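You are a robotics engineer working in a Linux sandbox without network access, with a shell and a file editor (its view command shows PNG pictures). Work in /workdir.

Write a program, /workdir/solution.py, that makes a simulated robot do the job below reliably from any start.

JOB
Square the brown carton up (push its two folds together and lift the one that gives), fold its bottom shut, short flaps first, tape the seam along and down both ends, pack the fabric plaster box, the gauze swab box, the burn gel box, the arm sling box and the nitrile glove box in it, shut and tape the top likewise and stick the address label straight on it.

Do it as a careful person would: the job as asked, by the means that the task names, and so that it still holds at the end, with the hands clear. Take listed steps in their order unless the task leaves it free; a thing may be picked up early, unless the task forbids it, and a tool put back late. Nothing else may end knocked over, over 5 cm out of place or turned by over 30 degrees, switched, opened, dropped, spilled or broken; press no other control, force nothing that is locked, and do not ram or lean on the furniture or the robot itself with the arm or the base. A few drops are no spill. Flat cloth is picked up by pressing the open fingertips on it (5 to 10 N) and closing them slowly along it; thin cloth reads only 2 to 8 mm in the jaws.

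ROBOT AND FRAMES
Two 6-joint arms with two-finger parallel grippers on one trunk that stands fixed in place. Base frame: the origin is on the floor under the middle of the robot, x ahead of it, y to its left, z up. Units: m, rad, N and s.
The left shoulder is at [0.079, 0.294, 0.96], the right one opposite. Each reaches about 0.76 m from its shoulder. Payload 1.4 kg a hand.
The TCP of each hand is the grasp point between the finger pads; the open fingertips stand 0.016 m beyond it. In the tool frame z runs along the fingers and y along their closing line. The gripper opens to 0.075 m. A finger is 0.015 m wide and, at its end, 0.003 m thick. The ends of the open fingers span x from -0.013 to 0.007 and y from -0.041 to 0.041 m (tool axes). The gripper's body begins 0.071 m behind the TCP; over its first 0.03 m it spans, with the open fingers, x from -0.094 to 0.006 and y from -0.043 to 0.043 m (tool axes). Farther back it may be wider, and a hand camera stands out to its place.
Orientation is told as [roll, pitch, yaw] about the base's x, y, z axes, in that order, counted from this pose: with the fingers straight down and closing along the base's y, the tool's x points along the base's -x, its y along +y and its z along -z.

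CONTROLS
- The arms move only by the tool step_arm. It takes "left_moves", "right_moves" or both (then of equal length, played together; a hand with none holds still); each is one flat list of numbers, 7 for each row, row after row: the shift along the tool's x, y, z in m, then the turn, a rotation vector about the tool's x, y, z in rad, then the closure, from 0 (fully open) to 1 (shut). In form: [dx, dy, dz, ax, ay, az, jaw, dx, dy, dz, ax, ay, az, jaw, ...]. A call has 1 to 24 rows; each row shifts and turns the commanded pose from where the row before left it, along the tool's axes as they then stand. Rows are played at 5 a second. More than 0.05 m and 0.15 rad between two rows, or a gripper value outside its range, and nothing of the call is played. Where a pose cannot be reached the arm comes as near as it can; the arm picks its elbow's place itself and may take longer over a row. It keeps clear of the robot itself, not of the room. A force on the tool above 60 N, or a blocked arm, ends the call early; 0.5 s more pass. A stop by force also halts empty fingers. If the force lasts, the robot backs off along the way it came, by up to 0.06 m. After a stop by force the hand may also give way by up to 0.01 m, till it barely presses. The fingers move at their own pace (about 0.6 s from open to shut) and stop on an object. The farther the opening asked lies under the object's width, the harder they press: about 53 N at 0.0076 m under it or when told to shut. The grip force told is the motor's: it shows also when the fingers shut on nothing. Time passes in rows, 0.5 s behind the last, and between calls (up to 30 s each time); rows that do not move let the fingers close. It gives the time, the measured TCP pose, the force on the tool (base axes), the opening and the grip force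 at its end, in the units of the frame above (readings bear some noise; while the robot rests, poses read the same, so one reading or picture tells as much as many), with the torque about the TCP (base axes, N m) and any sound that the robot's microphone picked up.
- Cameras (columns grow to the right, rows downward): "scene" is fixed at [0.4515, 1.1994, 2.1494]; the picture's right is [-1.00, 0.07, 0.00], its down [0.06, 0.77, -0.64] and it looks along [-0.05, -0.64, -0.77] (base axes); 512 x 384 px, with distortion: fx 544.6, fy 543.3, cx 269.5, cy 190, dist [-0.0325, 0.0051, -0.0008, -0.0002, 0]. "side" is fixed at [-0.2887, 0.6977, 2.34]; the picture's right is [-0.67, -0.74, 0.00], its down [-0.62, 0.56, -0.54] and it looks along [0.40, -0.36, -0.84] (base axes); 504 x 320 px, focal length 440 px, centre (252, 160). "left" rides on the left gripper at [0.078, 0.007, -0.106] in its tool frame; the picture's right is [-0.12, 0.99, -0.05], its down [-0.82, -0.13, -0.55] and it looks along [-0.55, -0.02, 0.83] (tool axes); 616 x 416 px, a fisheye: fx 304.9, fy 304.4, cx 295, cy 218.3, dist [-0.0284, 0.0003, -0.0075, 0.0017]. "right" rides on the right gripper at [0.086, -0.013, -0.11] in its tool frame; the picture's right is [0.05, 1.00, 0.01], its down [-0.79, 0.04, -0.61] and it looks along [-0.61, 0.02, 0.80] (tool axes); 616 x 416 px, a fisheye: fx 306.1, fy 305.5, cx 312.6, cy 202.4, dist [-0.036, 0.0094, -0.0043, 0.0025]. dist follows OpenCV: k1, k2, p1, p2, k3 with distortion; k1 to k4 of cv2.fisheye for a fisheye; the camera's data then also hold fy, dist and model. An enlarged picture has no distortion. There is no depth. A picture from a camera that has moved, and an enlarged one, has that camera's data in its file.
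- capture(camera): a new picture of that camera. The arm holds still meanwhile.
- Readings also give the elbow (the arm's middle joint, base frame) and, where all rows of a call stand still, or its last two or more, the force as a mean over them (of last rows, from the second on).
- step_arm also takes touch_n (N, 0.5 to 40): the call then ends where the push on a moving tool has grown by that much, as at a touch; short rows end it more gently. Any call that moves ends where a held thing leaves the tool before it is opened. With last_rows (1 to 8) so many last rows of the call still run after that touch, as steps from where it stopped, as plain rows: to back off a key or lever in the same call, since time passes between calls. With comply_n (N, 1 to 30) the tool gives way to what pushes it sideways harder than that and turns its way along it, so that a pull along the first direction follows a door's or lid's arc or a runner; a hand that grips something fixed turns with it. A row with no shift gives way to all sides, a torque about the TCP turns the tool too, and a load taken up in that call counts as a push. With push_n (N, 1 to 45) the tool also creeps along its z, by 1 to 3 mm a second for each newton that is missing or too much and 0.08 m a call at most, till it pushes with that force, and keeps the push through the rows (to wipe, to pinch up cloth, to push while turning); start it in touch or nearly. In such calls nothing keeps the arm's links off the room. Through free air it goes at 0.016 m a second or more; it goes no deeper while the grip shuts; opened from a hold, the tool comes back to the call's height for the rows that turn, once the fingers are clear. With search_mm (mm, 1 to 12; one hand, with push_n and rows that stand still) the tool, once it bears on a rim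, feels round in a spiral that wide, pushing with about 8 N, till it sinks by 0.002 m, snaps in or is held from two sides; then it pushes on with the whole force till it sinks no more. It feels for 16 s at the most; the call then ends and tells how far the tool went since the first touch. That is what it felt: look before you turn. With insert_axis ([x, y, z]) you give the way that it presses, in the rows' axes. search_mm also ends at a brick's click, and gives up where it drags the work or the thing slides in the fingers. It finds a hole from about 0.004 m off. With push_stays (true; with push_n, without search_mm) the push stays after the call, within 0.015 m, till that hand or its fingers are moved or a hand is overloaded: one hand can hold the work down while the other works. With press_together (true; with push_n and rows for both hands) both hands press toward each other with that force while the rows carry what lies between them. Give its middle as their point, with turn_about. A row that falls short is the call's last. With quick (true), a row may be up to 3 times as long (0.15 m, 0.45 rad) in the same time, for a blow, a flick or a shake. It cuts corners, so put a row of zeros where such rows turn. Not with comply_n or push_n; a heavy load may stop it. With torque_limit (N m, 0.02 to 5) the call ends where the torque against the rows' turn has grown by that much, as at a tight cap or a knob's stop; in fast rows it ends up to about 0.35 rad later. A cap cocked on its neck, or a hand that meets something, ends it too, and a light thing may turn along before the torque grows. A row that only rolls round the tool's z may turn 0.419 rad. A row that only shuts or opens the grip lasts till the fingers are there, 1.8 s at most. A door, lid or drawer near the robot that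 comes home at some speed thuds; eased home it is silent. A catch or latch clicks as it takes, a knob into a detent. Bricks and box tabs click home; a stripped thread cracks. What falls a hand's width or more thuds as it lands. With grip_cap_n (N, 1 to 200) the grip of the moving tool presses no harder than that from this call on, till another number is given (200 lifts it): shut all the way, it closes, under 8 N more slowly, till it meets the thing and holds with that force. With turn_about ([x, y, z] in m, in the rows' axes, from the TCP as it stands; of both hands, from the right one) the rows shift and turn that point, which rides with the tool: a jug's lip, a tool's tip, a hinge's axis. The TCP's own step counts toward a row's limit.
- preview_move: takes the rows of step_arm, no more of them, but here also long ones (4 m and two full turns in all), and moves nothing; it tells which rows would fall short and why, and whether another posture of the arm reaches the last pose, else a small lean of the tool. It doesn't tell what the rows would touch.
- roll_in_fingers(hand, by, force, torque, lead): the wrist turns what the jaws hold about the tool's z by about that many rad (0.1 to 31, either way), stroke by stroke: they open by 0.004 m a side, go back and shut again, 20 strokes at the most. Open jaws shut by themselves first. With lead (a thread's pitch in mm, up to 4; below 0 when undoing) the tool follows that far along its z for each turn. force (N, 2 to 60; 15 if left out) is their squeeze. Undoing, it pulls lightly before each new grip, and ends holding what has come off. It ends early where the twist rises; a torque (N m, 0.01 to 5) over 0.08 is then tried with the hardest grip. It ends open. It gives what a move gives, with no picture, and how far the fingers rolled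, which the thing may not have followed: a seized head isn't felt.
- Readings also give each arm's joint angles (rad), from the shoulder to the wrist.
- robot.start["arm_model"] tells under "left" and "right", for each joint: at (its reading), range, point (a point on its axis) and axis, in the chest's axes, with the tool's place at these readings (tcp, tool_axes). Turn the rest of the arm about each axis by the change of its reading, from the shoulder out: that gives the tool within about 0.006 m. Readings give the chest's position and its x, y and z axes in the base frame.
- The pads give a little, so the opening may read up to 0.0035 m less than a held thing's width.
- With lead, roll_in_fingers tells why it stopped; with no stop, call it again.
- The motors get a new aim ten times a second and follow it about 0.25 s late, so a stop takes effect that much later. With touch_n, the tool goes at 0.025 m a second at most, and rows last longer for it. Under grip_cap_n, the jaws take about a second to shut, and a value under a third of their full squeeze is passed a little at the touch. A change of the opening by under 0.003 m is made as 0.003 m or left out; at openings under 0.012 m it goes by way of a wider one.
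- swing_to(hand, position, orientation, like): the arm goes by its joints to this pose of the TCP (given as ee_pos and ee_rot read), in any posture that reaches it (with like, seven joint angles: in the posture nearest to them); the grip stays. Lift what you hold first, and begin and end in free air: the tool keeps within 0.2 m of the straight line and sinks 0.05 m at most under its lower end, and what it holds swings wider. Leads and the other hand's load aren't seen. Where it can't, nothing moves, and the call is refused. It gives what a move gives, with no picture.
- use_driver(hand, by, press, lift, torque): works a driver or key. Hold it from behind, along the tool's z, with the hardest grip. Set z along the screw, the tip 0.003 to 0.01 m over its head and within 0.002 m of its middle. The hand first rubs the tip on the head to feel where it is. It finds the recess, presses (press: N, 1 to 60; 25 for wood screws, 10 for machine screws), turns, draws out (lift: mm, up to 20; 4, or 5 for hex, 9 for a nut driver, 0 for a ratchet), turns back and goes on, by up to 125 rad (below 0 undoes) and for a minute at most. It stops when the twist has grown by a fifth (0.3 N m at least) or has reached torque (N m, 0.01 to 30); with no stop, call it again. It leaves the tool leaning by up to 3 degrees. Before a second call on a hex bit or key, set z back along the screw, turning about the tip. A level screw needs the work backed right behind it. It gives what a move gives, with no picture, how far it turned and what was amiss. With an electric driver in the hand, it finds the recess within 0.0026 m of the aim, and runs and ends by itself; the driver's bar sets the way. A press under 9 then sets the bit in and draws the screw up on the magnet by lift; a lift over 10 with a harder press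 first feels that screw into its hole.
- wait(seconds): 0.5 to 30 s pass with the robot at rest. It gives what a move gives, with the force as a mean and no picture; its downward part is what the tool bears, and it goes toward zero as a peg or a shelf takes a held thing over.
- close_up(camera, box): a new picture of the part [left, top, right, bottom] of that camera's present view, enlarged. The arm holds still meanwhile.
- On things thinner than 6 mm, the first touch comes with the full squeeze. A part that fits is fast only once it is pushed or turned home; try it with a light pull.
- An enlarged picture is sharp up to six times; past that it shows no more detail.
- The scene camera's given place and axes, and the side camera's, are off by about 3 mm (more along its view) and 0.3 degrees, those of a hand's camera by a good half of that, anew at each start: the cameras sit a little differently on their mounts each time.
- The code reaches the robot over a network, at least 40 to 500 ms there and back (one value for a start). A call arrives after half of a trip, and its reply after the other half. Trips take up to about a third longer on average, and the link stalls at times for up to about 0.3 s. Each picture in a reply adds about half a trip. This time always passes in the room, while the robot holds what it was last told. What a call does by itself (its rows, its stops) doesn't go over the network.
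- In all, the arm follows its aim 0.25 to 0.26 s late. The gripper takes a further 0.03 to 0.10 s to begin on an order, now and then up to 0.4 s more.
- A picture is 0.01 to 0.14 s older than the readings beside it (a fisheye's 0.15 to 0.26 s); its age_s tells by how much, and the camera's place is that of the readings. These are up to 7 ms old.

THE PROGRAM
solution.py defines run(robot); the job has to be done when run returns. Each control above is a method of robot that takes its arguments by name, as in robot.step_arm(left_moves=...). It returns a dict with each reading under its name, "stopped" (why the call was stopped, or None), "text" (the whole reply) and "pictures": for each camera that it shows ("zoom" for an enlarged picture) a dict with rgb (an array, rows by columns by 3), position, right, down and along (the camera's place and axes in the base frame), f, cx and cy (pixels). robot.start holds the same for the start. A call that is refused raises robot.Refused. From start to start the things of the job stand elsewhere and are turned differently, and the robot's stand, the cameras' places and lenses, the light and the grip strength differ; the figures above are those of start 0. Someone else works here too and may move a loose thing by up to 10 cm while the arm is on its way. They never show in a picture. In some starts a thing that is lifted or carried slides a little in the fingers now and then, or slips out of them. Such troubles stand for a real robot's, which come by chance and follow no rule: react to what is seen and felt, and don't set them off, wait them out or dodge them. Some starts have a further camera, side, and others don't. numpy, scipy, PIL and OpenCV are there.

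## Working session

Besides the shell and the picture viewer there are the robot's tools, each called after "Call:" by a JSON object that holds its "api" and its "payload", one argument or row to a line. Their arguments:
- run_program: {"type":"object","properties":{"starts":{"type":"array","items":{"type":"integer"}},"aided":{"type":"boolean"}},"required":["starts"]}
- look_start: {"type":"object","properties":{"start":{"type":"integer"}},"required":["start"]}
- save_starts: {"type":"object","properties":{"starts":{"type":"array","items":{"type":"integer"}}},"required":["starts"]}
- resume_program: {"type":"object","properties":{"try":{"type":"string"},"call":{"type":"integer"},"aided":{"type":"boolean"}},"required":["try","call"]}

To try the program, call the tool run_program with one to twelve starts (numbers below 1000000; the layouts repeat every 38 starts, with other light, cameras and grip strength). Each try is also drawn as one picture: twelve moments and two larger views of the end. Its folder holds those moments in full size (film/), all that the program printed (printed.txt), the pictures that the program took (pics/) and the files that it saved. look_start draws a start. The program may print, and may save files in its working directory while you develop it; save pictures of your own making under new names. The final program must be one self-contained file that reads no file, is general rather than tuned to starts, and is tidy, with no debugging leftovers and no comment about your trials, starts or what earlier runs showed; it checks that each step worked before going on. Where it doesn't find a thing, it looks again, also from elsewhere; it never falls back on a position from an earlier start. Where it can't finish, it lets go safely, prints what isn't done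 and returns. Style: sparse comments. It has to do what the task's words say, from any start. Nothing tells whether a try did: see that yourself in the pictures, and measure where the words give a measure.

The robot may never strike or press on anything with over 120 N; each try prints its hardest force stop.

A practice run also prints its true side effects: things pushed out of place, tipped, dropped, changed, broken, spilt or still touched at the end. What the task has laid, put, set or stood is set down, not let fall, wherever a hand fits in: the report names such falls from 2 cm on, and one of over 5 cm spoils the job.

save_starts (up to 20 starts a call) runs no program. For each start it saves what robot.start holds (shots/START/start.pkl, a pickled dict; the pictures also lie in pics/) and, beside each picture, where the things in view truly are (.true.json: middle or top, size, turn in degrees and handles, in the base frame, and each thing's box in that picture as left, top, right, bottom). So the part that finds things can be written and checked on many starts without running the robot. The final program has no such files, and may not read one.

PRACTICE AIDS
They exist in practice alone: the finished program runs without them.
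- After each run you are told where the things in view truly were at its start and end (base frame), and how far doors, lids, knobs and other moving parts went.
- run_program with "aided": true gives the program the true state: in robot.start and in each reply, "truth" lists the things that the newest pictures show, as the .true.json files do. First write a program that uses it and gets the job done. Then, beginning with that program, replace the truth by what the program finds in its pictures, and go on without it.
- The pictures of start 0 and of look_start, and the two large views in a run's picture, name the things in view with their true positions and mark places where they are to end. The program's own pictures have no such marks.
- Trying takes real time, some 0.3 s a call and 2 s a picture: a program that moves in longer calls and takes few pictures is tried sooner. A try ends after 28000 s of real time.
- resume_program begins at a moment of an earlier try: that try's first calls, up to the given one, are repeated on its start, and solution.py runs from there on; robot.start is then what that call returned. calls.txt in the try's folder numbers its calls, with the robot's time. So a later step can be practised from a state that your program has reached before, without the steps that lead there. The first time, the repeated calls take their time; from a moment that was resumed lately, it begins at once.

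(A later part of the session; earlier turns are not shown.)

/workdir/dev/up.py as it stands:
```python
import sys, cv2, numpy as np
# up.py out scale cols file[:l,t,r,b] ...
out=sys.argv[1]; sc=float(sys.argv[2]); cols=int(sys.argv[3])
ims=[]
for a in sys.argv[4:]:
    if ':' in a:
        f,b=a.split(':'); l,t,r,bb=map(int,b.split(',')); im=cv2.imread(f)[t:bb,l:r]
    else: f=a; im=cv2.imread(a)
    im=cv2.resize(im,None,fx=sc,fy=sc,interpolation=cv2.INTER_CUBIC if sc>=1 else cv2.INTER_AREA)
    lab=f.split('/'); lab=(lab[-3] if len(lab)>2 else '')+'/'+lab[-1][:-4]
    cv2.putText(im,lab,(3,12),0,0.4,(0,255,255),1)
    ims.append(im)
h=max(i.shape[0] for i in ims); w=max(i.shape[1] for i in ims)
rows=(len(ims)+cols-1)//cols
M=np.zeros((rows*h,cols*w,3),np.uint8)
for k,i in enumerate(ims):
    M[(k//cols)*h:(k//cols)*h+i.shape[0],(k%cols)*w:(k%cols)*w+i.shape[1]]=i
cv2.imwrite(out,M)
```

View /workdir/view/a.png

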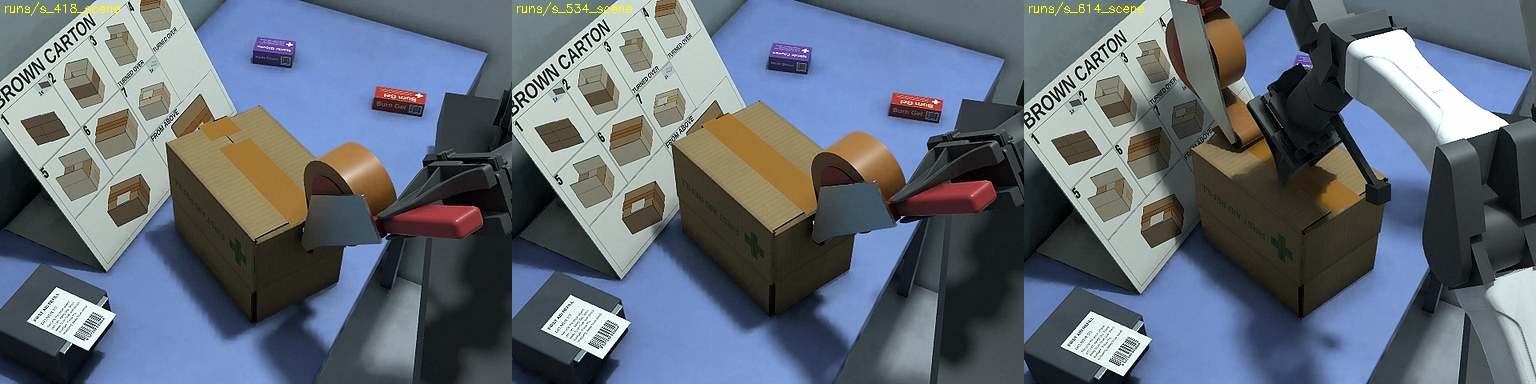

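```bash
cd /workdir && dev/who 112_start87 345 376 150; dev/who 112_start87 526 534 150; dev/who 112_start87 594 613 150
```

```text
345 reach:182 l[374 -89 1006] g74.9 F[0.4 -0.2 -1.1] e[0 -1 -3]
348 hold_long_flaps:149 l[373 -88 980] g74.9 F[0.1 0.1 0.7] e[2 -2 -3]
349 hold_long_flaps:149 l[372 -90 975] g74.9 F[-0.2 0.5 2.9] e[1 0 -3]
350 hold_long_flaps:149 l[373 -90 967] g65.1 F[0.1 0.5 4.5] e[-1 -1 0]
351 hold_long_flaps:149 l[373 -90 962] g58.1 F[-0.2 1.2 7.5] e[-1 -1 -2]
352 hold_long_flaps:149 l[375 -89 956] g53.0 F[-0.3 2. 10.1] e[-3 -3 -3]
353 hold_long_flaps:149 l[374 -91 946] g49.1 F[0.2 1.6 11.1] e[-2 -1 1]
354 hold_long_flaps:149 l[373 -92 941] g48.8 F[0.3 1.5 13.8] e[-1 1 -2]
355 hold_long_flaps:149 l[373 -92 941] g48.8 F[0.3 1.4 13.7] e[-1 1 -1]
358 go:89 r[536 -244 1057] g21.8 F[0.5 0.7 -0.3] e[3 -1 2] l[373 -92 941] g48.8 F[0.3 1.4 13.8] e[-1 1 -1]
359 hover:94 r[537 -246 1062] g21.8 F[-0. -0.2 1.3] e[-2 1 -1]
360 hover:94 r[536 -245 1062] g21.8 F[-0.2 -0.3 2.1] e[1 -1 -1]
361 go:89 rip r[533 -244 1066] g21.8 F[3.7 -3.9 1.8] e[-3 2 -4] l[372 -90 940] g48.8 F[-3. 4.6 13.7] e[0 -1 -1]
362 go:89 r[534 -246 1067] g21.8 F[3.6 -4.1 2. ] e[1 2 2] l[372 -90 940] g48.8 F[-2.7 4.6 13.6] e[0 -1 0]
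363 go:89 r[536 -248 1071] g21.8 F[3.2 -4.3 1. ] e[2 2 4] l[371 -91 940] g48.8 F[-2.6 4.8 13.7] e[1 0 0]
364 go:89 r[536 -248 1076] g21.8 F[3. -4.5 1.2] e[2 2 4] l[371 -91 940] g49.1 F[-2.3 4.8 13.5] e[1 0 0]
365 go:89 rip r[536 -248 1085] g21.8 F[2.8 -4.7 0.6] e[2 2 2] l[371 -91 940] g49.1 F[-2.4 4.9 13.5] e[1 0 0]
366 go:89 r[536 -247 1091] g21.8 F[2.7 -4.8 1.5] e[1 1 1] l[371 -91 940] g49.1 F[-2.2 5.1 13.5] e[1 0 0]
367 go:89 rip r[533 -245 1106] g21.8 F[2. -5. 2.9] e[2 -3 -8] l[371 -91 940] g49.1 F[-2. 5.1 13.4] e[1 1 0]
368 go:89 r[522 -230 1112] g21.8 F[1.5 -2.7 4.3] e[23 -22 -14] l[371 -92 940] g49.1 F[-1.8 5.2 13.4] e[1 1 0]
369 go:89 r[521 -235 1113] g21.8 F[0. -1.1 1.8] e[-7 6 -6] l[372 -92 940] g49.1 F[0. 1.1 13.5] e[0 1 -1]
370 hover:94 r[520 -232 1114] g21.8 F[0.1 -1.6 2.9] e[-8 4 -7]
371 hover:94 rip r[521 -232 1114] g21.8 F[0.2 -2.2 4.3] e[-8 4 -7]
372 hover:94 r[522 -231 1114] g21.8 F[0.7 -2.3 5.4] e[-11 3 -7]
373 go:89 r[495 -201 1111] g21.8 F[0.2 -0.1 1.7] e[20 -11 11] l[372 -92 940] g49.1 F[0. 1.1 13.5] e[0 1 -1]
374 go:89 snap, rip r[496 -203 1113] g21.8 F[0.1 -0.8 9.2] e[17 -11 6] l[372 -92 940] g49.1 F[0. 1.1 13.5] e[0 1 -1]
375 go:89 r[494 -200 1112] g21.8 F[-0. -0.4 2.7] e[18 -11 6] l[372 -92 940] g49.1 F[0. 1.1 13.5] e[1 1 -1]
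376 go:89 r[490 -198 1115] g21.8 F[-0.2 -1.5 10.5] e[12 -9 1] l[372 -92 940] g49.1 F[0. 1.1 13.5] e[0 1 -1]
526 go:89 rip r[272 -11 1089] g21.8 F[2.2 0.1 4. ] e[0 1 0]
527 go:89 r[262 -1 1085] g21.8 F[-1.3 -0.7 6.8] e[0 -1 0]
528 go:89 r[252 7 1081] g21.8 F[-0.3 -0.3 5.7] e[1 -3 0]
529 go:89 rip r[245 13 1076] g21.8 F[2.5 0.3 3.7] e[0 -1 0]
530 go:89 r[239 19 1071] g21.8 F[1.6 -0.1 5. ] e[-2 1 0]
531 go:89 r[233 24 1072] g21.8 F[0.3 -0.3 5.9] e[0 -1 -1]
532 go:89 r[228 28 1072] g21.8 F[-0.9 -0.4 6.4] e[1 -2 0]
533 go:89 r[235 12 1039] g21.8 F[-2. 0.2 1.8] e[29 2 47]
594 hold_long_flaps:149 l[393 -114 958] g74.9 F[0.6 -0.9 1.7] e[9 -14 4]
595 hold_long_flaps:149 l[394 -117 959] g74.9 F[-0.4 1.2 2.8] e[4 -15 1]
596 hold_long_flaps:149 l[397 -126 958] g74.5 F[1. 0.7 5.8] e[-1 -9 -2]
597 hold_long_flaps:149 l[396 -130 955] g65.1 F[0.6 1.6 8.9] e[-2 -8 -3]
598 hold_long_flaps:149 l[393 -139 952] g56.6 F[-0.9 2.9 10.4] e[0 0 -3]
599 hold_long_flaps:149 l[387 -143 945] g49.9 F[-2.4 3.3 12.4] e[8 4 0]
600 hold_long_flaps:149 l[387 -137 939] g47.2 F[-4.2 4.3 16.4] e[9 0 0]
601 hold_long_flaps:149 l[388 -136 939] g47.2 F[-4.3 3.6 16. ] e[8 -1 0]
604 go:89 r[589 -266 1046] g21.8 F[-0. -0.1 1.9] e[-5 8 14] l[388 -136 939] g47.2 F[-4.3 3.6 16. ] e[8 -1 0]
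605 hover:94 r[583 -261 1060] g21.8 F[-0.1 -0.4 2. ] e[1 -1 -1]
606 go:89 rip r[583 -262 1062] g21.8 F[4.3 -3.5 3.2] e[-6 2 -1] l[398 -140 939] g47.2 F[-6.5 5.3 14.7] e[-2 4 0]
607 go:89 r[583 -262 1069] g21.8 F[4.1 -3.1 1.2] e[0 2 0] l[405 -144 939] g47.2 F[-5.3 4.2 13.5] e[-9 8 0]
608 go:89 r[584 -262 1073] g21.8 F[4.2 -3.1 1.4] e[0 1 2] l[405 -144 939] g47.2 F[-5.2 4.3 13.5] e[-9 8 0]
609 go:89 r[584 -263 1077] g21.8 F[4.3 -3.1 1.3] e[1 1 4] l[405 -144 939] g47.2 F[-5.3 4.4 13.5] e[-9 8 0]
610 go:89 rip r[584 -263 1083] g21.8 F[4.2 -3. 0.9] e[0 1 3] l[405 -144 939] g47.2 F[-5.3 4.4 13.5] e[-9 8 0]
611 go:89 r[584 -263 1090] g21.8 F[4.1 -3.1 0.5] e[0 1 3] l[405 -145 938] g47.2 F[-5.2 4.3 13.3] e[-10 8 0]
612 go:89 rip r[581 -260 1105] g21.8 F[3.3 -3.3 2. ] e[6 -5 -7] l[405 -145 939] g47.2 F[-5.3 4.4 13.4] e[-10 9 0]
613 go:89 r[563 -245 1107] g21.8 F[2. -2.1 3. ] e[38 -26 -13] l[405 -145 939] g47.2 F[-5.3 4.5 13.5] e[-10 9 0]
```

```bash
cd /workdir && for d in runs/{083,09,10,11}*; do grep -h -A6 "see_held:[0-9]*<lay_strip" $d/log.txt 2>/dev/null | grep "see_held\|roll 0\|roll 1" | sed 's/see_held:[0-9]*<lay_strip:[0-9]*//; s/tape gu//; s/tilt.*//' | awk -v d=${d#runs/} '/SEE|MISS/{printf "\n%s %s", d, $0; next}{printf " | %s %s %s %s %s %s %s", $3,$4,$5,$8,$9,$10,$11}'; done | cut -c1-200 | tail -70
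```

```text
098_start44 253 MISS   scsi 44/6 d -1,-3,1/0 ERR [ 0 -1 -3]/-2  | 0 True 8 [ 4 -2 0] | 1 True 10 [ 4 -2 0] | 1 True 19 [ 4 -2 2]
098_start56 311 MISS   scsi 39/14 d -3,-1,3/0 ERR [-5  3 -1]/17  | 0 True 8 [ 4 -1 0] | 1 True 14 [ 4 -1 0] | 1 True 19 [ 4 -1 3]
098_start73 294 MISS   scsi 37/12 d 2,4,-1/0 ERR [ 0 -2 -5]/21  | 0 True 8 [ 4 -2 0] | 1 True 10 [ 4 -2 1] | 1 True 19 [ 4 -2 3]
112_start111 317 MISS   scsi 43/6 d -1,-2,2/0 ERR [-1  2 -1]/9  | 0 True 8 [ 2 -1 0] | 1 True 10 [ 2 -1 -1] | 1 True 19 [ 2 -1 3]
112_start111 794 MISS   sisc 45/8 d 2,1,3/0 ERR [-1  1 -2]/3  | 0 True 8 [ 4 -3 0] | 1 True 10 [ 4 -3 -2] | 1 True 19 [ 4 -3 3]
112_start78 344 MISS    0/0 d 0,0,0/0  | 0 True 8 [0 0 0]  | 1 True 10 [ 0 0 -1] | 1 True 19 [0 0 4] 
112_start78 971 MISS    0/0 d 0,0,0/0 
112_start78 1012 SEE  see_held:193<lay:71 sile 63/55 d 2,1,-1/0 ERR [-4 -1 -5]/0 
112_start78 1059 SEE   si 59/0 d 1,-2,3/-1 ERR [ -4  -2 -10]/16 
112_start78 1103 SEE  see_held:193<lay:71 sile 65/61 d 8,3,0/0(-1,-2) ERR [-4 -2 -6]/0 
112_start78 1162 SEE   si 60/0 d 1,-2,2/-1 ERR [ -4  -2 -10]/15  | 0 True 12 [-1 1 0]  | 1 False 23 [-1 1 -2]  | 1 True 19 [-1 1 2] 
112_start80 344 MISS   sisc 40/15 d -1,-2,1/0 ERR [-2 -1 -4]/6  | 0 True 8 [ 4 -3 0] | 1 True 10 [ 4 -3 -1] | 1 True 19 [ 4 -3 3]
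112_start82 283 MISS   sc 36/17 d 1,-2,3/0 ERR [-3 -3 -3]/7  | 0 True 8 [ 3 -2 0] | 1 False 27 [ 3 -2 -3] | 1 True 19 [ 3 -2 0]
112_start82 440 MISS   sc 37/21 d 0,-2,1/1 ERR [-3 -2 -3]/13  | 0 True 8 [ 3 -2 0] | 1 True 10 [ 3 -2 -2] | 1 True 19 [ 3 -2 2]
112_start82 944 MISS   sc 43/9 d 0,0,1/1 ERR [-4 -1 -3]/2 
112_start82 1043 MISS   sc 41/7 d 0,-1,1/1 ERR [-3 -3 -3]/8  | 0 False 22 [ 4 -4 0]
112_start87 337 MISS   sisc 38/13 d -1,-2,8/-1(1,-2) ERR [-6  0 -2]/16  | 0 True 12 [-16 15 0]  | 1 True 18 [-16 15 -4] 
112_start87 465 MISS   sisc 39/13 d -2,-3,6/0 ERR [-5  1 -3]/32  | 0 True 8 [-1 1 0]  | 1 True 10 [-1 1 -4] 
112_start87 586 MISS   sisc 36/14 d -2,-4,8/-1(1,-2) ERR [-6  0 -4]/7 
112_start87 623 SEE  see_held:193<lay:71 sisc 63/70 d -2,1,3/-1 ERR [-7  2  2]/0 
```

```bash
cd /workdir && python3 dev/up.py view/a.png 1 1 runs/112_start87/fit/337.jpg runs/112_start87/fit/586.jpg; cat src/35_fit.py
```

```text
# ---------------------------------------------------------------- fitting shapes to pictures

def crossings(view, points, along, reach):
    """Look across a shape's edges: the directions in space, and the offsets and strengths of the picture's edges there."""
    rays = points - view.T[:3, 3]
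    across = unit(np.cross(rays, along))
    step = max(np.median(norm(rays)) / view.f[0], 0.0005)
    offsets = np.arange(-int(reach / step) - 4, int(reach / step) + 5) * step
    lines = view.pixels(points[:, None] + offsets[:, None] * across[:, None])
    tangent = view.pixels(points + step * unit(np.cross(across, rays))) - view.pixels(points)
    profile = view.tones_at(lines[:, :, None] + np.arange(-3, 4)[:, None] * tangent[:, None, None]).mean(axis=2)
    slope = norm((profile[:, 2:] - profile[:, :-2]) * (1, 1.5, 1.5))
    before, here, after = slope[:, :-2], slope[:, 1:-1], slope[:, 2:]
    peak = (here >= before) & (here > after) & view.shows(lines[:, 2:-2])
    places = offsets[2:-2] + step * peak * (after - before) / np.maximum(4 * here - 2 * after - 2 * before, 1e-9)
    strength = peak * here ** 2 / (here ** 2 + 0.05 ** 2 + (0.3 * here.max(axis=1, keepdims=True)) ** 2)
    best = np.argsort(-strength, axis=1)[:, :5]
    return across, np.take_along_axis(places, best, 1), np.take_along_axis(strength, best, 1)


def shown(view, edges):
    """How clearly a picture has an edge at each of these."""
    _, places, strength = crossings(view, *np.split(edges.reshape(-1, 6), 2, axis=1), 0.004)
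    return (strength / (1 + (places / 0.003) ** 4)).max(axis=1).reshape(edges.shape[:-1])


def edges_of(parts):
    return np.vstack([part.edges() for part in parts])


def fit(views, thing, spread, hiders=()):
    """Vary a thing till its edges lie on the pictures'. Returns it and the share of its edges that were found."""
    random, own, support = np.random.default_rng(0), len(spread), 0.0
    x = np.zeros(own + 2 * len(views))
    for scatter in (1, 0.5, 0.15):
        parts = thing.varied(x[:own] * spread).shape()
        edges = edges_of(parts)
        moves = np.stack([edges_of(thing.varied(x[:own] * spread + 0.01 * step).shape()) - edges if step.any() else 0 * edges
                          for step in np.diag(spread)], axis=-1)[:, :3] / 0.01
        wide = np.clip(scatter * np.sqrt(np.mean(norm(moves) ** 2)), 0.0015, 0.015)
        found = []
        for k, view in enumerate(views):
            seen = view.sees(edges[:, :3], [*parts, *hiders])
            if seen.sum() > 5:
                sways = view.sway * skew(edges[seen, :3] - view.T[:3, 3]) @ view.T[:3, :2] @ np.eye(2, 2 * len(views), 2 * k)
                across, places, strength = crossings(view, edges[seen, :3] + sways @ x[own:], edges[seen, 3:], 2.5 * wide)
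                found.append((np.einsum("ni,nij->nj", across, np.dstack([moves[seen], sways])), places, strength))
        if not found:
            return thing, 0.0
        slopes, places, strength = (np.float32(np.vstack(part)) for part in zip(*found))
        steps = np.zeros((int(40 * scatter), len(x)))
        steps[1:, :own] = random.normal(0, scatter, (len(steps) - 1, own))
        for width in np.geomspace(max(0.5 * wide, 0.001), 0.001, 7):
            miss = places - np.float32(steps @ slopes.T)[..., None]
            near = strength / (1 + (miss / np.float32(1.5 * width)) ** 2) ** 2
            weight = 0.2 * near.max(axis=2) / width ** 2
            pull = weight * (near * miss).sum(axis=2) / (near.sum(axis=2) + 1e-9)
            off = x + steps
            steps += np.linalg.solve(slopes.T * weight[:, None] @ slopes + np.eye(len(x)), (pull @ slopes - off)[..., None])[..., 0]
        best = np.argmax(near.max(axis=2).sum(axis=1) - norm(off) ** 2)
        x, support = x + steps[best], near[best].max(axis=1).sum() / (len(slopes) + 5)
    return thing.varied(x[:own] * spread), support


def tones_on(views, thing, hiders):
    """For each of a thing's coloured parts, the tones just inside its visible edges."""
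    out, hiders = [], [*thing.shape(), *hiders]
    for part in thing.painted():
        edges = part.edges()[:, :3]
        out.append(np.vstack([view.tones_at(view.pixels(0.8 * edges + 0.2 * part.T[:3, 3]))[view.sees(edges, hiders)] for view in views]))
    return out


@dataclass(frozen=True)
class Colour:
    """The range of a colour's tints from pale to deep, the least brightness that counts fully, and the tints it was seen in."""
    pale: tuple
    deep: tuple
    within: float = 0.07
    bright: float = 3.7
    seen: tuple = ()

    def distance(self, tones):
        distances = []
        for pale, deep in np.float32([(self.pale, self.deep), *((0.8 * tint, 1.4 * tint) for tint in self.seen)]):
            tint, span = tones[..., 1:] - pale, deep - pale
            distances.append(norm(tint - np.clip(tint @ span / (span @ span + 1e-9), 0, 1)[..., None] * span))
        return np.min(distances, axis=0) / self.within

    def likeness(self, tones):
        return np.exp(-0.5 * self.distance(tones) ** 2) * np.clip(1 + 2 * (tones[..., 0] - self.bright), 0, 1)

    def share(self, views, thing, hiders):
        """How much of a thing shows this colour, judged by its poorer parts."""
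        shares = [self.likeness(tones).mean() for tones in views and tones_on(views, thing, hiders) if len(tones) > 8]
        return np.percentile(shares or [0], 30, method="lower")

    def learnt(self, views, thing, hiders):
        """With the tint that each camera gives to a thing of this colour, which may later lie in the shade."""
        seen = []
        for name in sorted({view.name for view in views}):
            tones = np.vstack([np.zeros(3), *tones_on([view for view in views if view.name == name], thing, hiders)])
            usual = np.median(tones[np.argsort(self.distance(tones))[:1 + int(0.4 * len(tones))]], axis=0)
            if len(tones) > 30 and self.distance(usual) < 3:
                seen.append(usual[1:])
        return replace(self, seen=tuple(seen), bright=min(self.bright, 4.5))


class Chart:
    """What the views show on a level plane through an area, as maps of tones and of the edges that they agree on."""

    def __init__(self, views, area, height, hiders=(), cell=0.005):
        xs, ys = (np.arange(own.min(), own.max(), cell) for own in area.corners.T[:2])
        self.cell, self.points = cell, np.stack(np.meshgrid(xs, ys, height), axis=-1)[:, :, 0]
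        self.inside = area.distance(self.points) <= 0
        self.tones = np.array([view.tones_at(view.pixels(self.points)) for view in views])
        self.weights = np.float32([view.sees(self.points, hiders) * (unit(view.T[:3, 3] - self.points)[..., 2] ** 2 + 0.1)
                                   for view in views])
        self.weights /= self.weights.sum(axis=0) + 0.02
        by_y, by_x = np.gradient(self.tones * np.float32((1, 1.5, 1.5)), axis=(1, 2))
        slopes = np.sum((by_x + 1j * by_y) / (np.hypot(by_x, by_y) + 0.05) * self.weights[..., None], axis=0)
        self.edges = np.sum(slopes ** 2, axis=-1) / (np.sum(np.abs(slopes) ** 2, axis=-1) + 0.15)

    def matches(self, colour, parts, yaws, rim):
        """For each yaw and place, how well a shape's section stands out in its colour and by its outline."""
        likeness = np.sum((colour.likeness(self.tones) - 0.25) * self.weights, axis=0)
        cells = int((max(norm(part.corners[:, :2]).max() for part in parts) + rim) / self.cell)
        steps = np.arange(-cells, cells + 1) * self.cell
        around = np.stack(np.meshgrid(steps, steps, self.points[0, 0, 2]), axis=-1)[:, :, 0]
        out = []
        for yaw in yaws:
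            far = np.min([part.distance(around @ turn(Z, yaw)) for part in parts], axis=0) / self.cell
            inner, outer = far < 0.5, (far > 1) & (far < rim / self.cell)
            by_y, by_x = np.gradient(far)
            outline = (by_x + 1j * by_y) ** 2 * (np.abs(far) < 1)
            outline /= np.abs(outline).sum() + 1
            pairs = ((likeness, inner / (inner.sum() + 1) - 0.7 * outer / (outer.sum() + 1)),
                     (self.edges.real, outline.real), (self.edges.imag, outline.imag))
            out.append(sum(cv2.filter2D(np.float32(shown), -1, np.float32(wanted), borderType=cv2.BORDER_CONSTANT)
                           for shown, wanted in pairs))
        return np.where(self.inside, out, -1)


def search(charts, colour, parts, yaws):
    """The likeliest level shifts and turns that bring a shape, built over the origin, to where the charts show it."""
    cell, points = charts[0].cell, charts[0].points
    scores = np.mean([chart.matches(colour, parts, yaws, 4 * cell) for chart in charts], axis=0)
    for _ in range(3):
        k, *place = np.unravel_index(scores.argmax(), scores.shape)
        yield pose(points[tuple(place)] * (1, 1, 0), turn(Z, yaws[k]))
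        scores[:, norm(points - points[tuple(place)]) < 4 * cell] = -1
```

View /workdir/view/a.png

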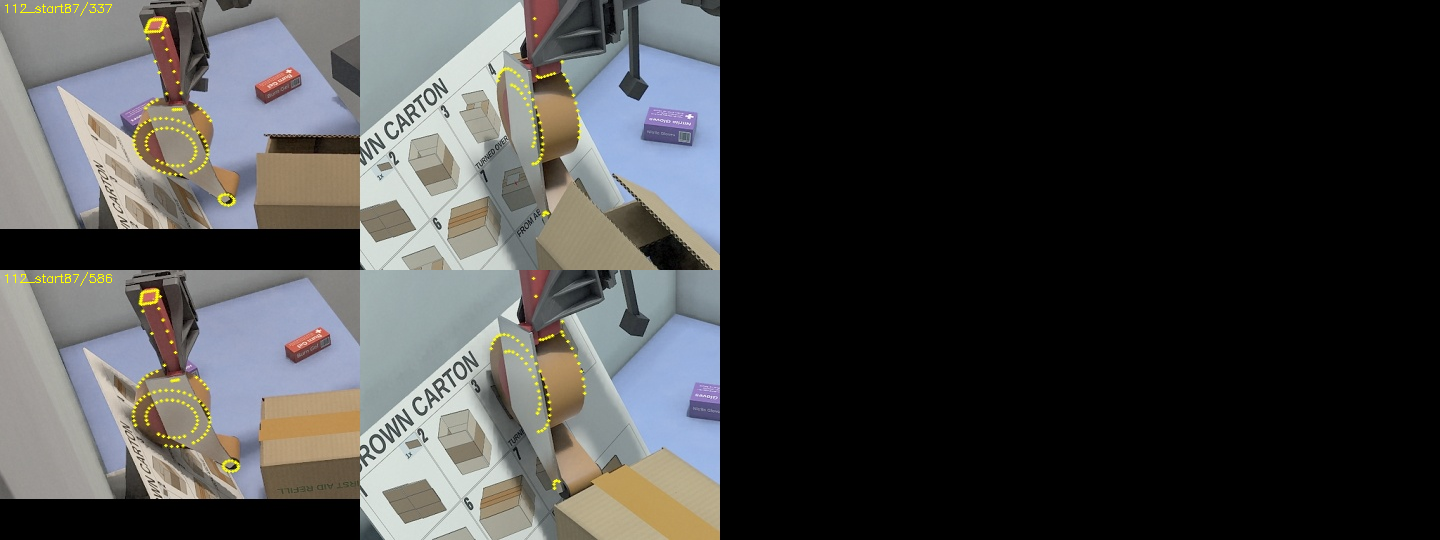

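```bash
cd /workdir && sed -n '1p' runs/112_start78/log.txt; sed -n '/^== 9/,/^== 10/p;/^== 15/,$p' runs/112_start78/log.txt | cut -c1-190; ls runs/112_start78/*.png; python3 dev/up.py view/a.png 1 3 runs/112_start78/s_*_scene.png
```

```text
layout 43,-6,40 43,-6,55 44,-14,25 46,-14,45 49,-47,45
== 9 turn the carton over call 447 t=689 real 1109 cpu 111
460 SEE carton confirm:177<clasp:110 scri 48/62 d 0,0,-1/0 sh=87 bb=89 fb=89 lb=89 rb=89 ERR -6,-1,-5/0 sh87 
471 SEE carton clasp:118<tip_over:149 scsi 50/61 d -2,1,-1/-1 sh=87 bb=88 fb=89 lb=89 rb=89
476 SEE carton confirm:177<stand_up:184 sisc 52/60 d 0,0,0/0 sh=87 bb=88 fb=89 lb=89 rb=89 ERR -5,0,-4/0 sh87 
480 TROUBLE a flap was not gripped pinch_card:199<stand_up:187<stand:219<persist:28
490 SEE carton review:201 scsi 50/69 d 3,2,0/1 sh=87 bb=89 fb=86 lb=89 rb=89
498 SEE carton confirm:177<stand_up:184 sisc 49/71 d 0,0,0/0 sh=87 bb=89 fb=85 lb=89 rb=89 ERR -6,0,-5/0 sh87 
516 SEE carton stand_up:194<stand:219 scsi 39/66 d -8,-5,-2/-1 sh=87 bb=89 fb=86 lb=89 rb=88
== 10 pack the boxes call 516 t=822 real 1244 cpu 129
== 15 fold the top's short flaps call 774 t=1232 real 1660 cpu 177
783 SEE carton confirm:177<fold_short_flaps:46 leri 49/50 d -1,-1,-1/0 sh=87 bb=88 fb=81 lb=87 rb=88 ERR -6,-2,-5/0 sh87 
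808 SEE carton fold_short_flaps:57 scsi 53/47 d 1,-1,-1/0 sh=87 bb=88 fb=81 lb=87 rb=88 lt=66 rt=84
810 GAUGE fold_short_flaps:58 lt=66(67?) rt=84(84?)
== 16 fold the top's long flaps call 810 t=1296 real 1724 cpu 181
815 SEE carton confirm:177<fold_long_flaps:135 scsi 55/87 d 0,0,0/0 sh=87 bb=88 fb=81 lb=87 rb=88 lt=66 rt=84 ERR -5,-1,-5/0 sh87 fb=90
829 SEE carton fold_long_flaps:144 lesiri 40/38 d 2,3,2/1 sh=88 bb=88 fb=81 lb=87 rb=88 ft=44 lt=90 rt=85 ERR -8,4,-5/0 sh91 fb=90
853 SEE carton fold_near_flap:125<<genexpr>:145 scle 46/62 d 1,-3,0/-2 sh=89 bb=88 fb=81 lb=87 rb=88 bt=48 ft=45 lt=84 rt=89 ERR -7,-1,-3/-1 sh90 bt=18 fb=90
855 GAUGE fold_near_flap:126 bt=21(18)
880 SEE carton fold_near_flap:125<<genexpr>:145 scle 44/72 d 8,4,0/3 sh=88 bb=88 fb=82 lb=87 rb=88 bt=48 ft=45 lt=86 rt=88 ERR -7,-2,-2/0 sh89 bt=18 fb=90
882 GAUGE fold_near_flap:126 bt=21(18)
882 TROUBLE the near flap does not stay folded fold_long_flaps:146<persist:28
893 SEE carton review:201 scsi 48/46 d 2,0,-1/0 sh=89 bb=88 fb=80 lb=87 rb=88 bt=20 ft=40 lt=87 rt=86
895 GAUGE review:203 ft=40(40?) rt=86(85?) bt=20(18?) lt=87(86?)
905 SEE carton confirm:177<fold_long_flaps:135 scle 49/57 d 0,0,0/0 sh=89 bb=88 fb=80 lb=88 rb=88 bt=20 ft=40 lt=85 rt=87 ERR -6,-1,-4/0 sh89 fb=90
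913 SEE carton fold_long_flaps:144 scle 48/51 d -1,-1,1/-1 sh=89 bb=88 fb=80 lb=87 rb=88 bt=19 ft=46 lt=85 rt=89 ERR -6,-1,-3/-1 sh89 fb=90
938 MISS carton fold_near_flap:125<<genexpr>:145 scle 32/49 d 7,0,0/-4 sh=88 bb=88 fb=80 lb=87 rb=88 bt=47 ft=49 lt=86 rt=90 ERR -14,-14,-4/-9 sh89 
940 GAUGE fold_near_flap:126 bt=48(50)
950 SEE carton fold_long_flaps:157 scsi 34/60 d 6,17,-1/3 sh=88 bb=88 fb=80 lb=87 rb=88 bt=62 ft=41 lt=85 rt=90
952 GAUGE fold_long_flaps:158 bt=62(50?) ft=41(40?)
== 17 tape the top call 952 t=1512 real 2055 cpu 192
958 SEE tape gu confirm:177<take:42 siri 59/68 d 0,0,0/0 ERR [-5  0 -5]/0 tilt0
971 MISS tape gu see_held:193<lay_strip:171  0/0 d 0,0,0/0 
981 SEE carton confirm:177<hold_long_flaps:148 lesc 37/58 d -3,3,0/0 sh=88 bb=88 fb=80 lb=87 rb=88 bt=62 ft=41 lt=85 rt=90 ERR -16,-4,8/-1 sh89 bt=50
991 SEE carton hold_long_flaps:151<lay_strip:172 lesc 37/61 d -3,3,0/2 sh=89 bb=88 fb=80 lb=87 rb=88 bt=89 ft=90 lt=89 rt=89 ERR -15,-3,8/1 sh89 
1002 TROUBLE the carton gives way to the roller press:105<roll:114<lay_strip:175<tape_seam:195<persist:28
1009 SOUND snap
1012 SEE tape gu see_held:193<lay:71 sile 63/55 d 2,1,-1/0 ERR [-4 -1 -5]/0 tilt1
1027 MISS carton review:201 scsi 31/43 d 4,8,-1/0 sh=89 bb=88 fb=79 lb=87 rb=88 bt=97 ft=90 lt=88 rt=90
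1033 SEE carton seek:167<find:173 scsi 33/48 d 5,-6,-1/1 sh=89 bb=80 fb=79 lb=87 rb=88 bt=97 ft=98 lt=91 rt=90
1035 GAUGE review:203 ft=98(89?) rt=90(89?) bt=97(89?) lt=91(89?)
1045 SEE tape gu confirm:177<take:42 sile 63/68 d 1,-3,0/0 ERR [-5 -2 -5]/0 tilt0
1059 SEE tape gu see_held:193<lay_strip:171 si 59/0 d 1,-2,3/-1 ERR [ -4  -2 -10]/16 tilt92
1069 SEE carton confirm:177<hold_long_flaps:148 lesc 39/58 d 2,2,0/0 sh=89 bb=80 fb=79 lb=87 rb=88 bt=97 ft=98 lt=91 rt=90 ERR -4,1,6/0 sh89 bt=89 ft=89
1079 SEE carton hold_long_flaps:151<lay_strip:172 lesc 46/80 d -4,-4,-1/0 sh=89 bb=80 fb=79 lb=87 rb=88 bt=90 ft=90 lt=90 rt=89 ERR -10,-5,5/0 sh89 
1093 SOUND rip, rip
1093 TROUBLE the carton gives way to the roller press:105<roll:114<lay_strip:175<tape_seam:195<persist:28
1100 SOUND snap
1103 SEE tape gu see_held:193<lay:71 sile 65/61 d 8,3,0/0(-1,-2) ERR [-4 -2 -6]/0 tilt2
1117 MISS carton review:201 scsi 32/38 d 4,5,-1/0 sh=91 bb=79 fb=73 lb=87 rb=88 bt=93 ft=93 lt=89 rt=90
1123 MISS carton seek:167<find:173 scsi 32/36 d 4,-3,-1/0 sh=90 bb=77 fb=76 lb=87 rb=88 bt=95 ft=98 lt=90 rt=89
1134 SEE carton seek:167<find:173 scle 51/83 d 3,-3,-2/1 sh=88 bb=78 fb=81 lb=87 rb=88 bt=90 ft=91 lt=89 rt=91 ERR -8,-3,1/-1 sh89 bb=90
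1136 GAUGE review:203 ft=91(90) rt=91(90) bt=90(90) lt=89(90)
1148 SEE tape gu confirm:177<take:42 sile 61/67 d 5,-1,0/0 ERR [-5 -1 -5]/0 tilt0
1162 SEE tape gu see_held:193<lay_strip:171 si 60/0 d 1,-2,2/-1 ERR [ -4  -2 -10]/15 tilt91
1170 SEE carton confirm:177<hold_long_flaps:148 lesc 43/80 d 4,4,-1/0 sh=89 bb=78 fb=81 lb=87 rb=88 bt=91 ft=92 lt=89 rt=91 ERR -5,1,0/0 sh89 
1180 SEE carton hold_long_flaps:151<lay_strip:172 lesc 53/66 d 1,0,-1/0 sh=89 bb=78 fb=81 lb=87 rb=88 bt=90 ft=89 lt=89 rt=90 ERR -7,-3,1/0 sh89 
1196 roll 0 True 12 calls off [-1  1  0]
1221 roll 1 False 23 calls off [-1  1 -2]
1244 roll 1 True 19 calls off [-1  1  2]
1262 roll 2 True 7 calls off [-2  2  2]
1267 SOUND snap
1275 SEE tape gu see_held:193<lay:71 si 62/66 d 5,4,0/-1(-2,-1) ERR [-5  0 -3]/0 tilt2
1287 SEE carton tape_seam:197 scsi 39/51 d 1,2,-3/0 sh=89 bb=78 fb=81 lb=87 rb=88 bt=90 ft=90 lt=89 rt=90 ERR -7,-1,-2/0 sh89 bb=90
1289 GAUGE tape_seam:198 bt=90(90) ft=90(90)
1289 TROUBLE the tape did not take all along the seam tape_seam:201<persist:28
FAILED the tape did not take all along the seam tape_seam:201<persist:28 
runs/112_start78/film.png
runs/112_start78/s_1003_scene.png
runs/112_start78/s_1094_scene.png
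runs/112_start78/s_1290_scene.png
runs/112_start78/s_481_scene.png
runs/112_start78/s_558_scene.png
runs/112_start78/s_883_scene.png
```

View /workdir/view/a.png

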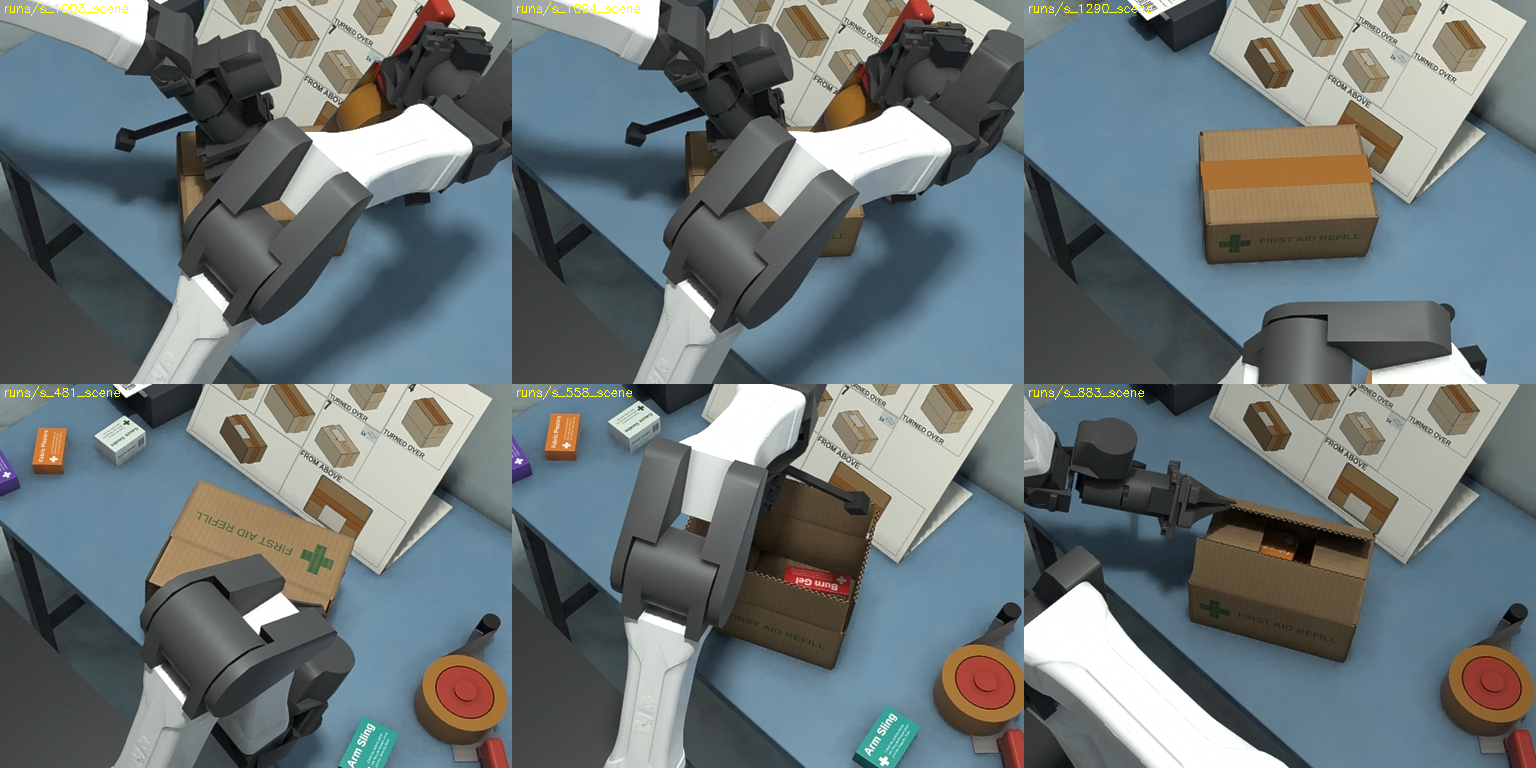

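```bash
cd /workdir && dev/who 112_start78 476 481 150; dev/who 112_start78 834 851 170;  dev/who 112_start78 918 945 170; sed -n '/^== 10/,/^== 15/p' runs/112_start78/log.txt | grep "TROUB\|SOUND\|TEXT\|carton" | cut -c1-150
```

```text
477 travel:149 r[299 -235 927] g59.6 F[0.6 2.6 -1.2] e[2 -3 1]
478 reach:181 r[351 -179 885] g59.9 F[0.3 0.7 -1. ] e[-1 0 1]
479 stand_up:186 r[356 -179 897] g33.7 F[1.3 1.5 -1.2] e[-4 1 0]
480 pinch_card:198 r[355 -178 898] g33.7 F[1.1 1.7 -2.2] e[-4 0 0]
834 reach:182 r[366 -185 929] g0.0 F[-3.5 -3.1 1.7] e[0 1 0]
835 fold_near_flap:117 l[410 -64 856] g2.6 F[0. -0.1 5.1] e[-1 7 -4]
836 fold_near_flap:119 r[365 -185 917] g0.0 F[-3. -2.8 1.5] e[0 1 1] l[410 -64 856] g2.6 F[0.8 -0.7 3.9] e[-1 7 -4]
837 fold_near_flap:119 r[377 -178 917] g0.0 F[-4. -3. 5.6] e[0 -1 -1] l[410 -63 856] g2.6 F[2.1 -1.1 3.8] e[-1 7 -4]
838 fold_near_flap:119 r[390 -172 915] g0.0 F[-3.2 -2.4 8.2] e[-1 0 -3] l[410 -64 856] g2.6 F[1.8 -0.6 4. ] e[-1 7 -4]
839 fold_near_flap:119 r[401 -167 910] g0.0 F[-6.7 -4.9 11. ] e[-1 0 -3] l[410 -64 855] g2.6 F[1.6 -0.9 4. ] e[-1 7 -4]
840 fold_near_flap:119 r[410 -161 906] g0.0 F[-4.7 -3.4 9.3] e[-1 -1 -6] l[417 -58 865] g2.6 F[4.3 -3.1 3.7] e[-2 5 -3]
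841 fold_near_flap:119 r[428 -152 916] g0.0 F[-4.3 -2.3 11.5] e[-10 -5 -26] l[430 -50 874] g3.0 F[11.5 -7.9 0.4] e[-9 -1 -1]
842 fold_near_flap:119 r[433 -150 913] g0.0 F[-5.9 -3.9 14.8] e[-10 -5 -32] l[430 -51 874] g3.0 F[10.9 -7.1 -0. ] e[-9 -1 -2]
843 fold_near_flap:119 r[437 -150 884] g0.0 F[-0.1 -0.3 9. ] e[-12 -3 -11] l[425 -55 877] g2.6 F[7.9 -5.9 0.2] e[-4 4 -4]
844 fold_near_flap:119 r[444 -147 879] g0.0 F[1.5 0.4 10.1] e[-15 -5 -19] l[426 -54 877] g2.6 F[8.1 -6.1 0.2] e[-5 3 -5]
845 fold_near_flap:119 r[444 -145 878] g0.0 F[-1.6 -1.8 12.9] e[-14 -6 -31] l[426 -54 878] g2.6 F[9. -6.9 -0.4] e[-5 3 -5]
846 fold_near_flap:119 r[444 -145 878] g0.0 F[-2.7 -2.3 13.1] e[-14 -7 -31] l[426 -55 878] g2.6 F[8.3 -6.4 0. ] e[-5 4 -5]
847 fold_near_flap:120 l[426 -53 875] g2.6 F[5.8 -4.3 -3.2] e[-4 2 -2]
848 wait fold_near_flap:121 
849 fold_near_flap:122 r[409 -161 934] g0.0 F[-2.8 -2.2 1.3] e[0 -1 -5]
851 travel:149 r[82 -538 1024] g0.0 F[-0.3 1.4 4.3] e[4 -1 -4]
918 reach:182 r[376 -182 933] g0.0 F[-0.7 -0.2 0.1] e[-1 1 -3]
919 reach:182 r[374 -182 930] g0.0 F[-0.2 0.1 -0.4] e[1 0 -1]
920 fold_near_flap:117 l[418 -55 855] g2.6 F[0.3 -0.3 5.3] e[-1 3 -2]
921 fold_near_flap:119 r[374 -181 916] g0.0 F[1.7 1.5 -1.2] e[1 -1 2] l[418 -55 854] g2.6 F[-0. -0.1 4.3] e[-1 3 -1]
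922 fold_near_flap:119 r[378 -181 894] g0.0 F[-1. -1. 1.6] e[7 5 22] l[418 -55 854] g2.6 F[0.8 0.1 4.5] e[0 3 -1]
923 fold_near_flap:119 r[385 -175 885] g0.0 F[-1.5 -1.8 2.5] e[13 5 28] l[418 -55 854] g2.6 F[1.5 -0.3 4.4] e[0 3 -1]
924 fold_near_flap:119 r[394 -170 880] g0.0 F[-5.3 -4.1 3.7] e[14 6 27] l[420 -53 854] g2.6 F[0. 0.7 4.8] e[-2 0 -1]
925 fold_near_flap:119 r[404 -161 878] g0.0 F[-4.5 -2.7 2.6] e[14 2 21] l[430 -40 866] g2.6 F[2.1 0.7 4.4] e[-7 -10 -3]
926 fold_near_flap:119 r[414 -157 875] g0.0 F[-7. -4.1 4. ] e[12 2 16] l[440 -34 876] g2.6 F[1.7 3.3 5.6] e[-11 -13 -2]
927 fold_near_flap:119 r[418 -154 872] g0.0 F[-6.9 -4.2 5.9] e[13 2 10] l[440 -34 876] g2.6 F[0.9 4.9 6. ] e[-11 -13 -2]
928 fold_near_flap:119 r[423 -152 867] g0.0 F[-5. -2.7 5.3] e[11 2 6] l[440 -34 876] g2.6 F[1. 5.3 5.7] e[-11 -13 -2]
929 fold_near_flap:119 r[428 -150 856] g0.0 F[-5. -2.4 5.7] e[9 1 5] l[440 -34 876] g2.6 F[1.8 4.9 5.2] e[-11 -13 -2]
930 fold_near_flap:119 r[448 -147 854] g0.0 F[-1.9 -0.9 6. ] e[-9 -1 -7] l[440 -34 876] g2.6 F[0.5 6.1 5.9] e[-11 -13 -2]
931 fold_near_flap:119 r[447 -148 853] g0.0 F[-0.4 -0.3 5.5] e[-8 -1 -6] l[440 -34 876] g2.6 F[0.1 6.4 6.1] e[-11 -13 -2]
932 fold_near_flap:120 l[439 -35 873] g2.6 F[0.1 2.7 0.4] e[-10 -12 1]
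933 wait fold_near_flap:121 
934 fold_near_flap:122 r[420 -161 933] g0.0 F[-4.5 -3.3 3. ] e[-2 2 -4]
936 travel:149 r[86 -541 1022] g0.0 F[-0. 0.2 1.1] e[0 2 -2]
941 fold_long_flaps:150 l[418 -42 877] g2.6 F[0.8 -1.6 -1.1] e[4 7 9]
942 fold_long_flaps:151 l[422 -33 880] g2.6 F[0.8 -0.9 -1.1] e[0 -2 6]
943 fold_long_flaps:151 l[421 -35 886] g2.6 F[0.3 -0.8 -1.3] e[1 0 0]
944 fold_long_flaps:152 l[423 -35 891] g24.4 F[-0.2 -0.4 -0.3] e[-1 0 -5]
945 fold_long_flaps:152 l[423 -35 891] g24.4 F[-0.2 -0.4 -0.3] e[-1 0 -5]
518 SEE carton pack_one:47 scsi 43/70 d 0,0,-2/0 sh=87 bb=89 fb=85 lb=89 rb=88
542 SEE carton pack_one:47 sile 47/48 d -1,3,0/0 sh=87 bb=88 fb=86 lb=89 rb=88 ERR -7,2,-2/0 sh87 
553 TEXT withdraw:187<take:50<fetch:149 stopped in row 2 (right hand): the held thing left the tool; the commanded pose is now the measured one
557 TROUBLE the arm sling box has slipped out of the fingers see_held:192<lay:71<bring:158<pack_one:55<persist:28
565 SEE carton review:201 sisc 44/61 d 1,-3,-1/0 sh=86 bb=88 fb=81 lb=87 rb=87
579 SEE carton pack_one:47 scsi 46/62 d 0,0,-1/0 sh=87 bb=88 fb=81 lb=87 rb=87
605 SEE carton pack_one:47 sile 44/48 d 5,5,0/-1 sh=87 bb=88 fb=81 lb=87 rb=88 ERR -6,0,-4/0 sh87 fb=90
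617 SOUND crack
663 SEE carton pack_one:47 sisc 48/41 d -6,-7,0/1 sh=86 bb=88 fb=81 lb=87 rb=88 ERR -5,-1,-4/0 sh87 fb=90
719 SEE carton pack_one:47 sisc 46/33 d -6,-2,0/1 sh=86 bb=88 fb=81 lb=87 rb=88 ERR -5,-1,-5/0 sh87 fb=90
```

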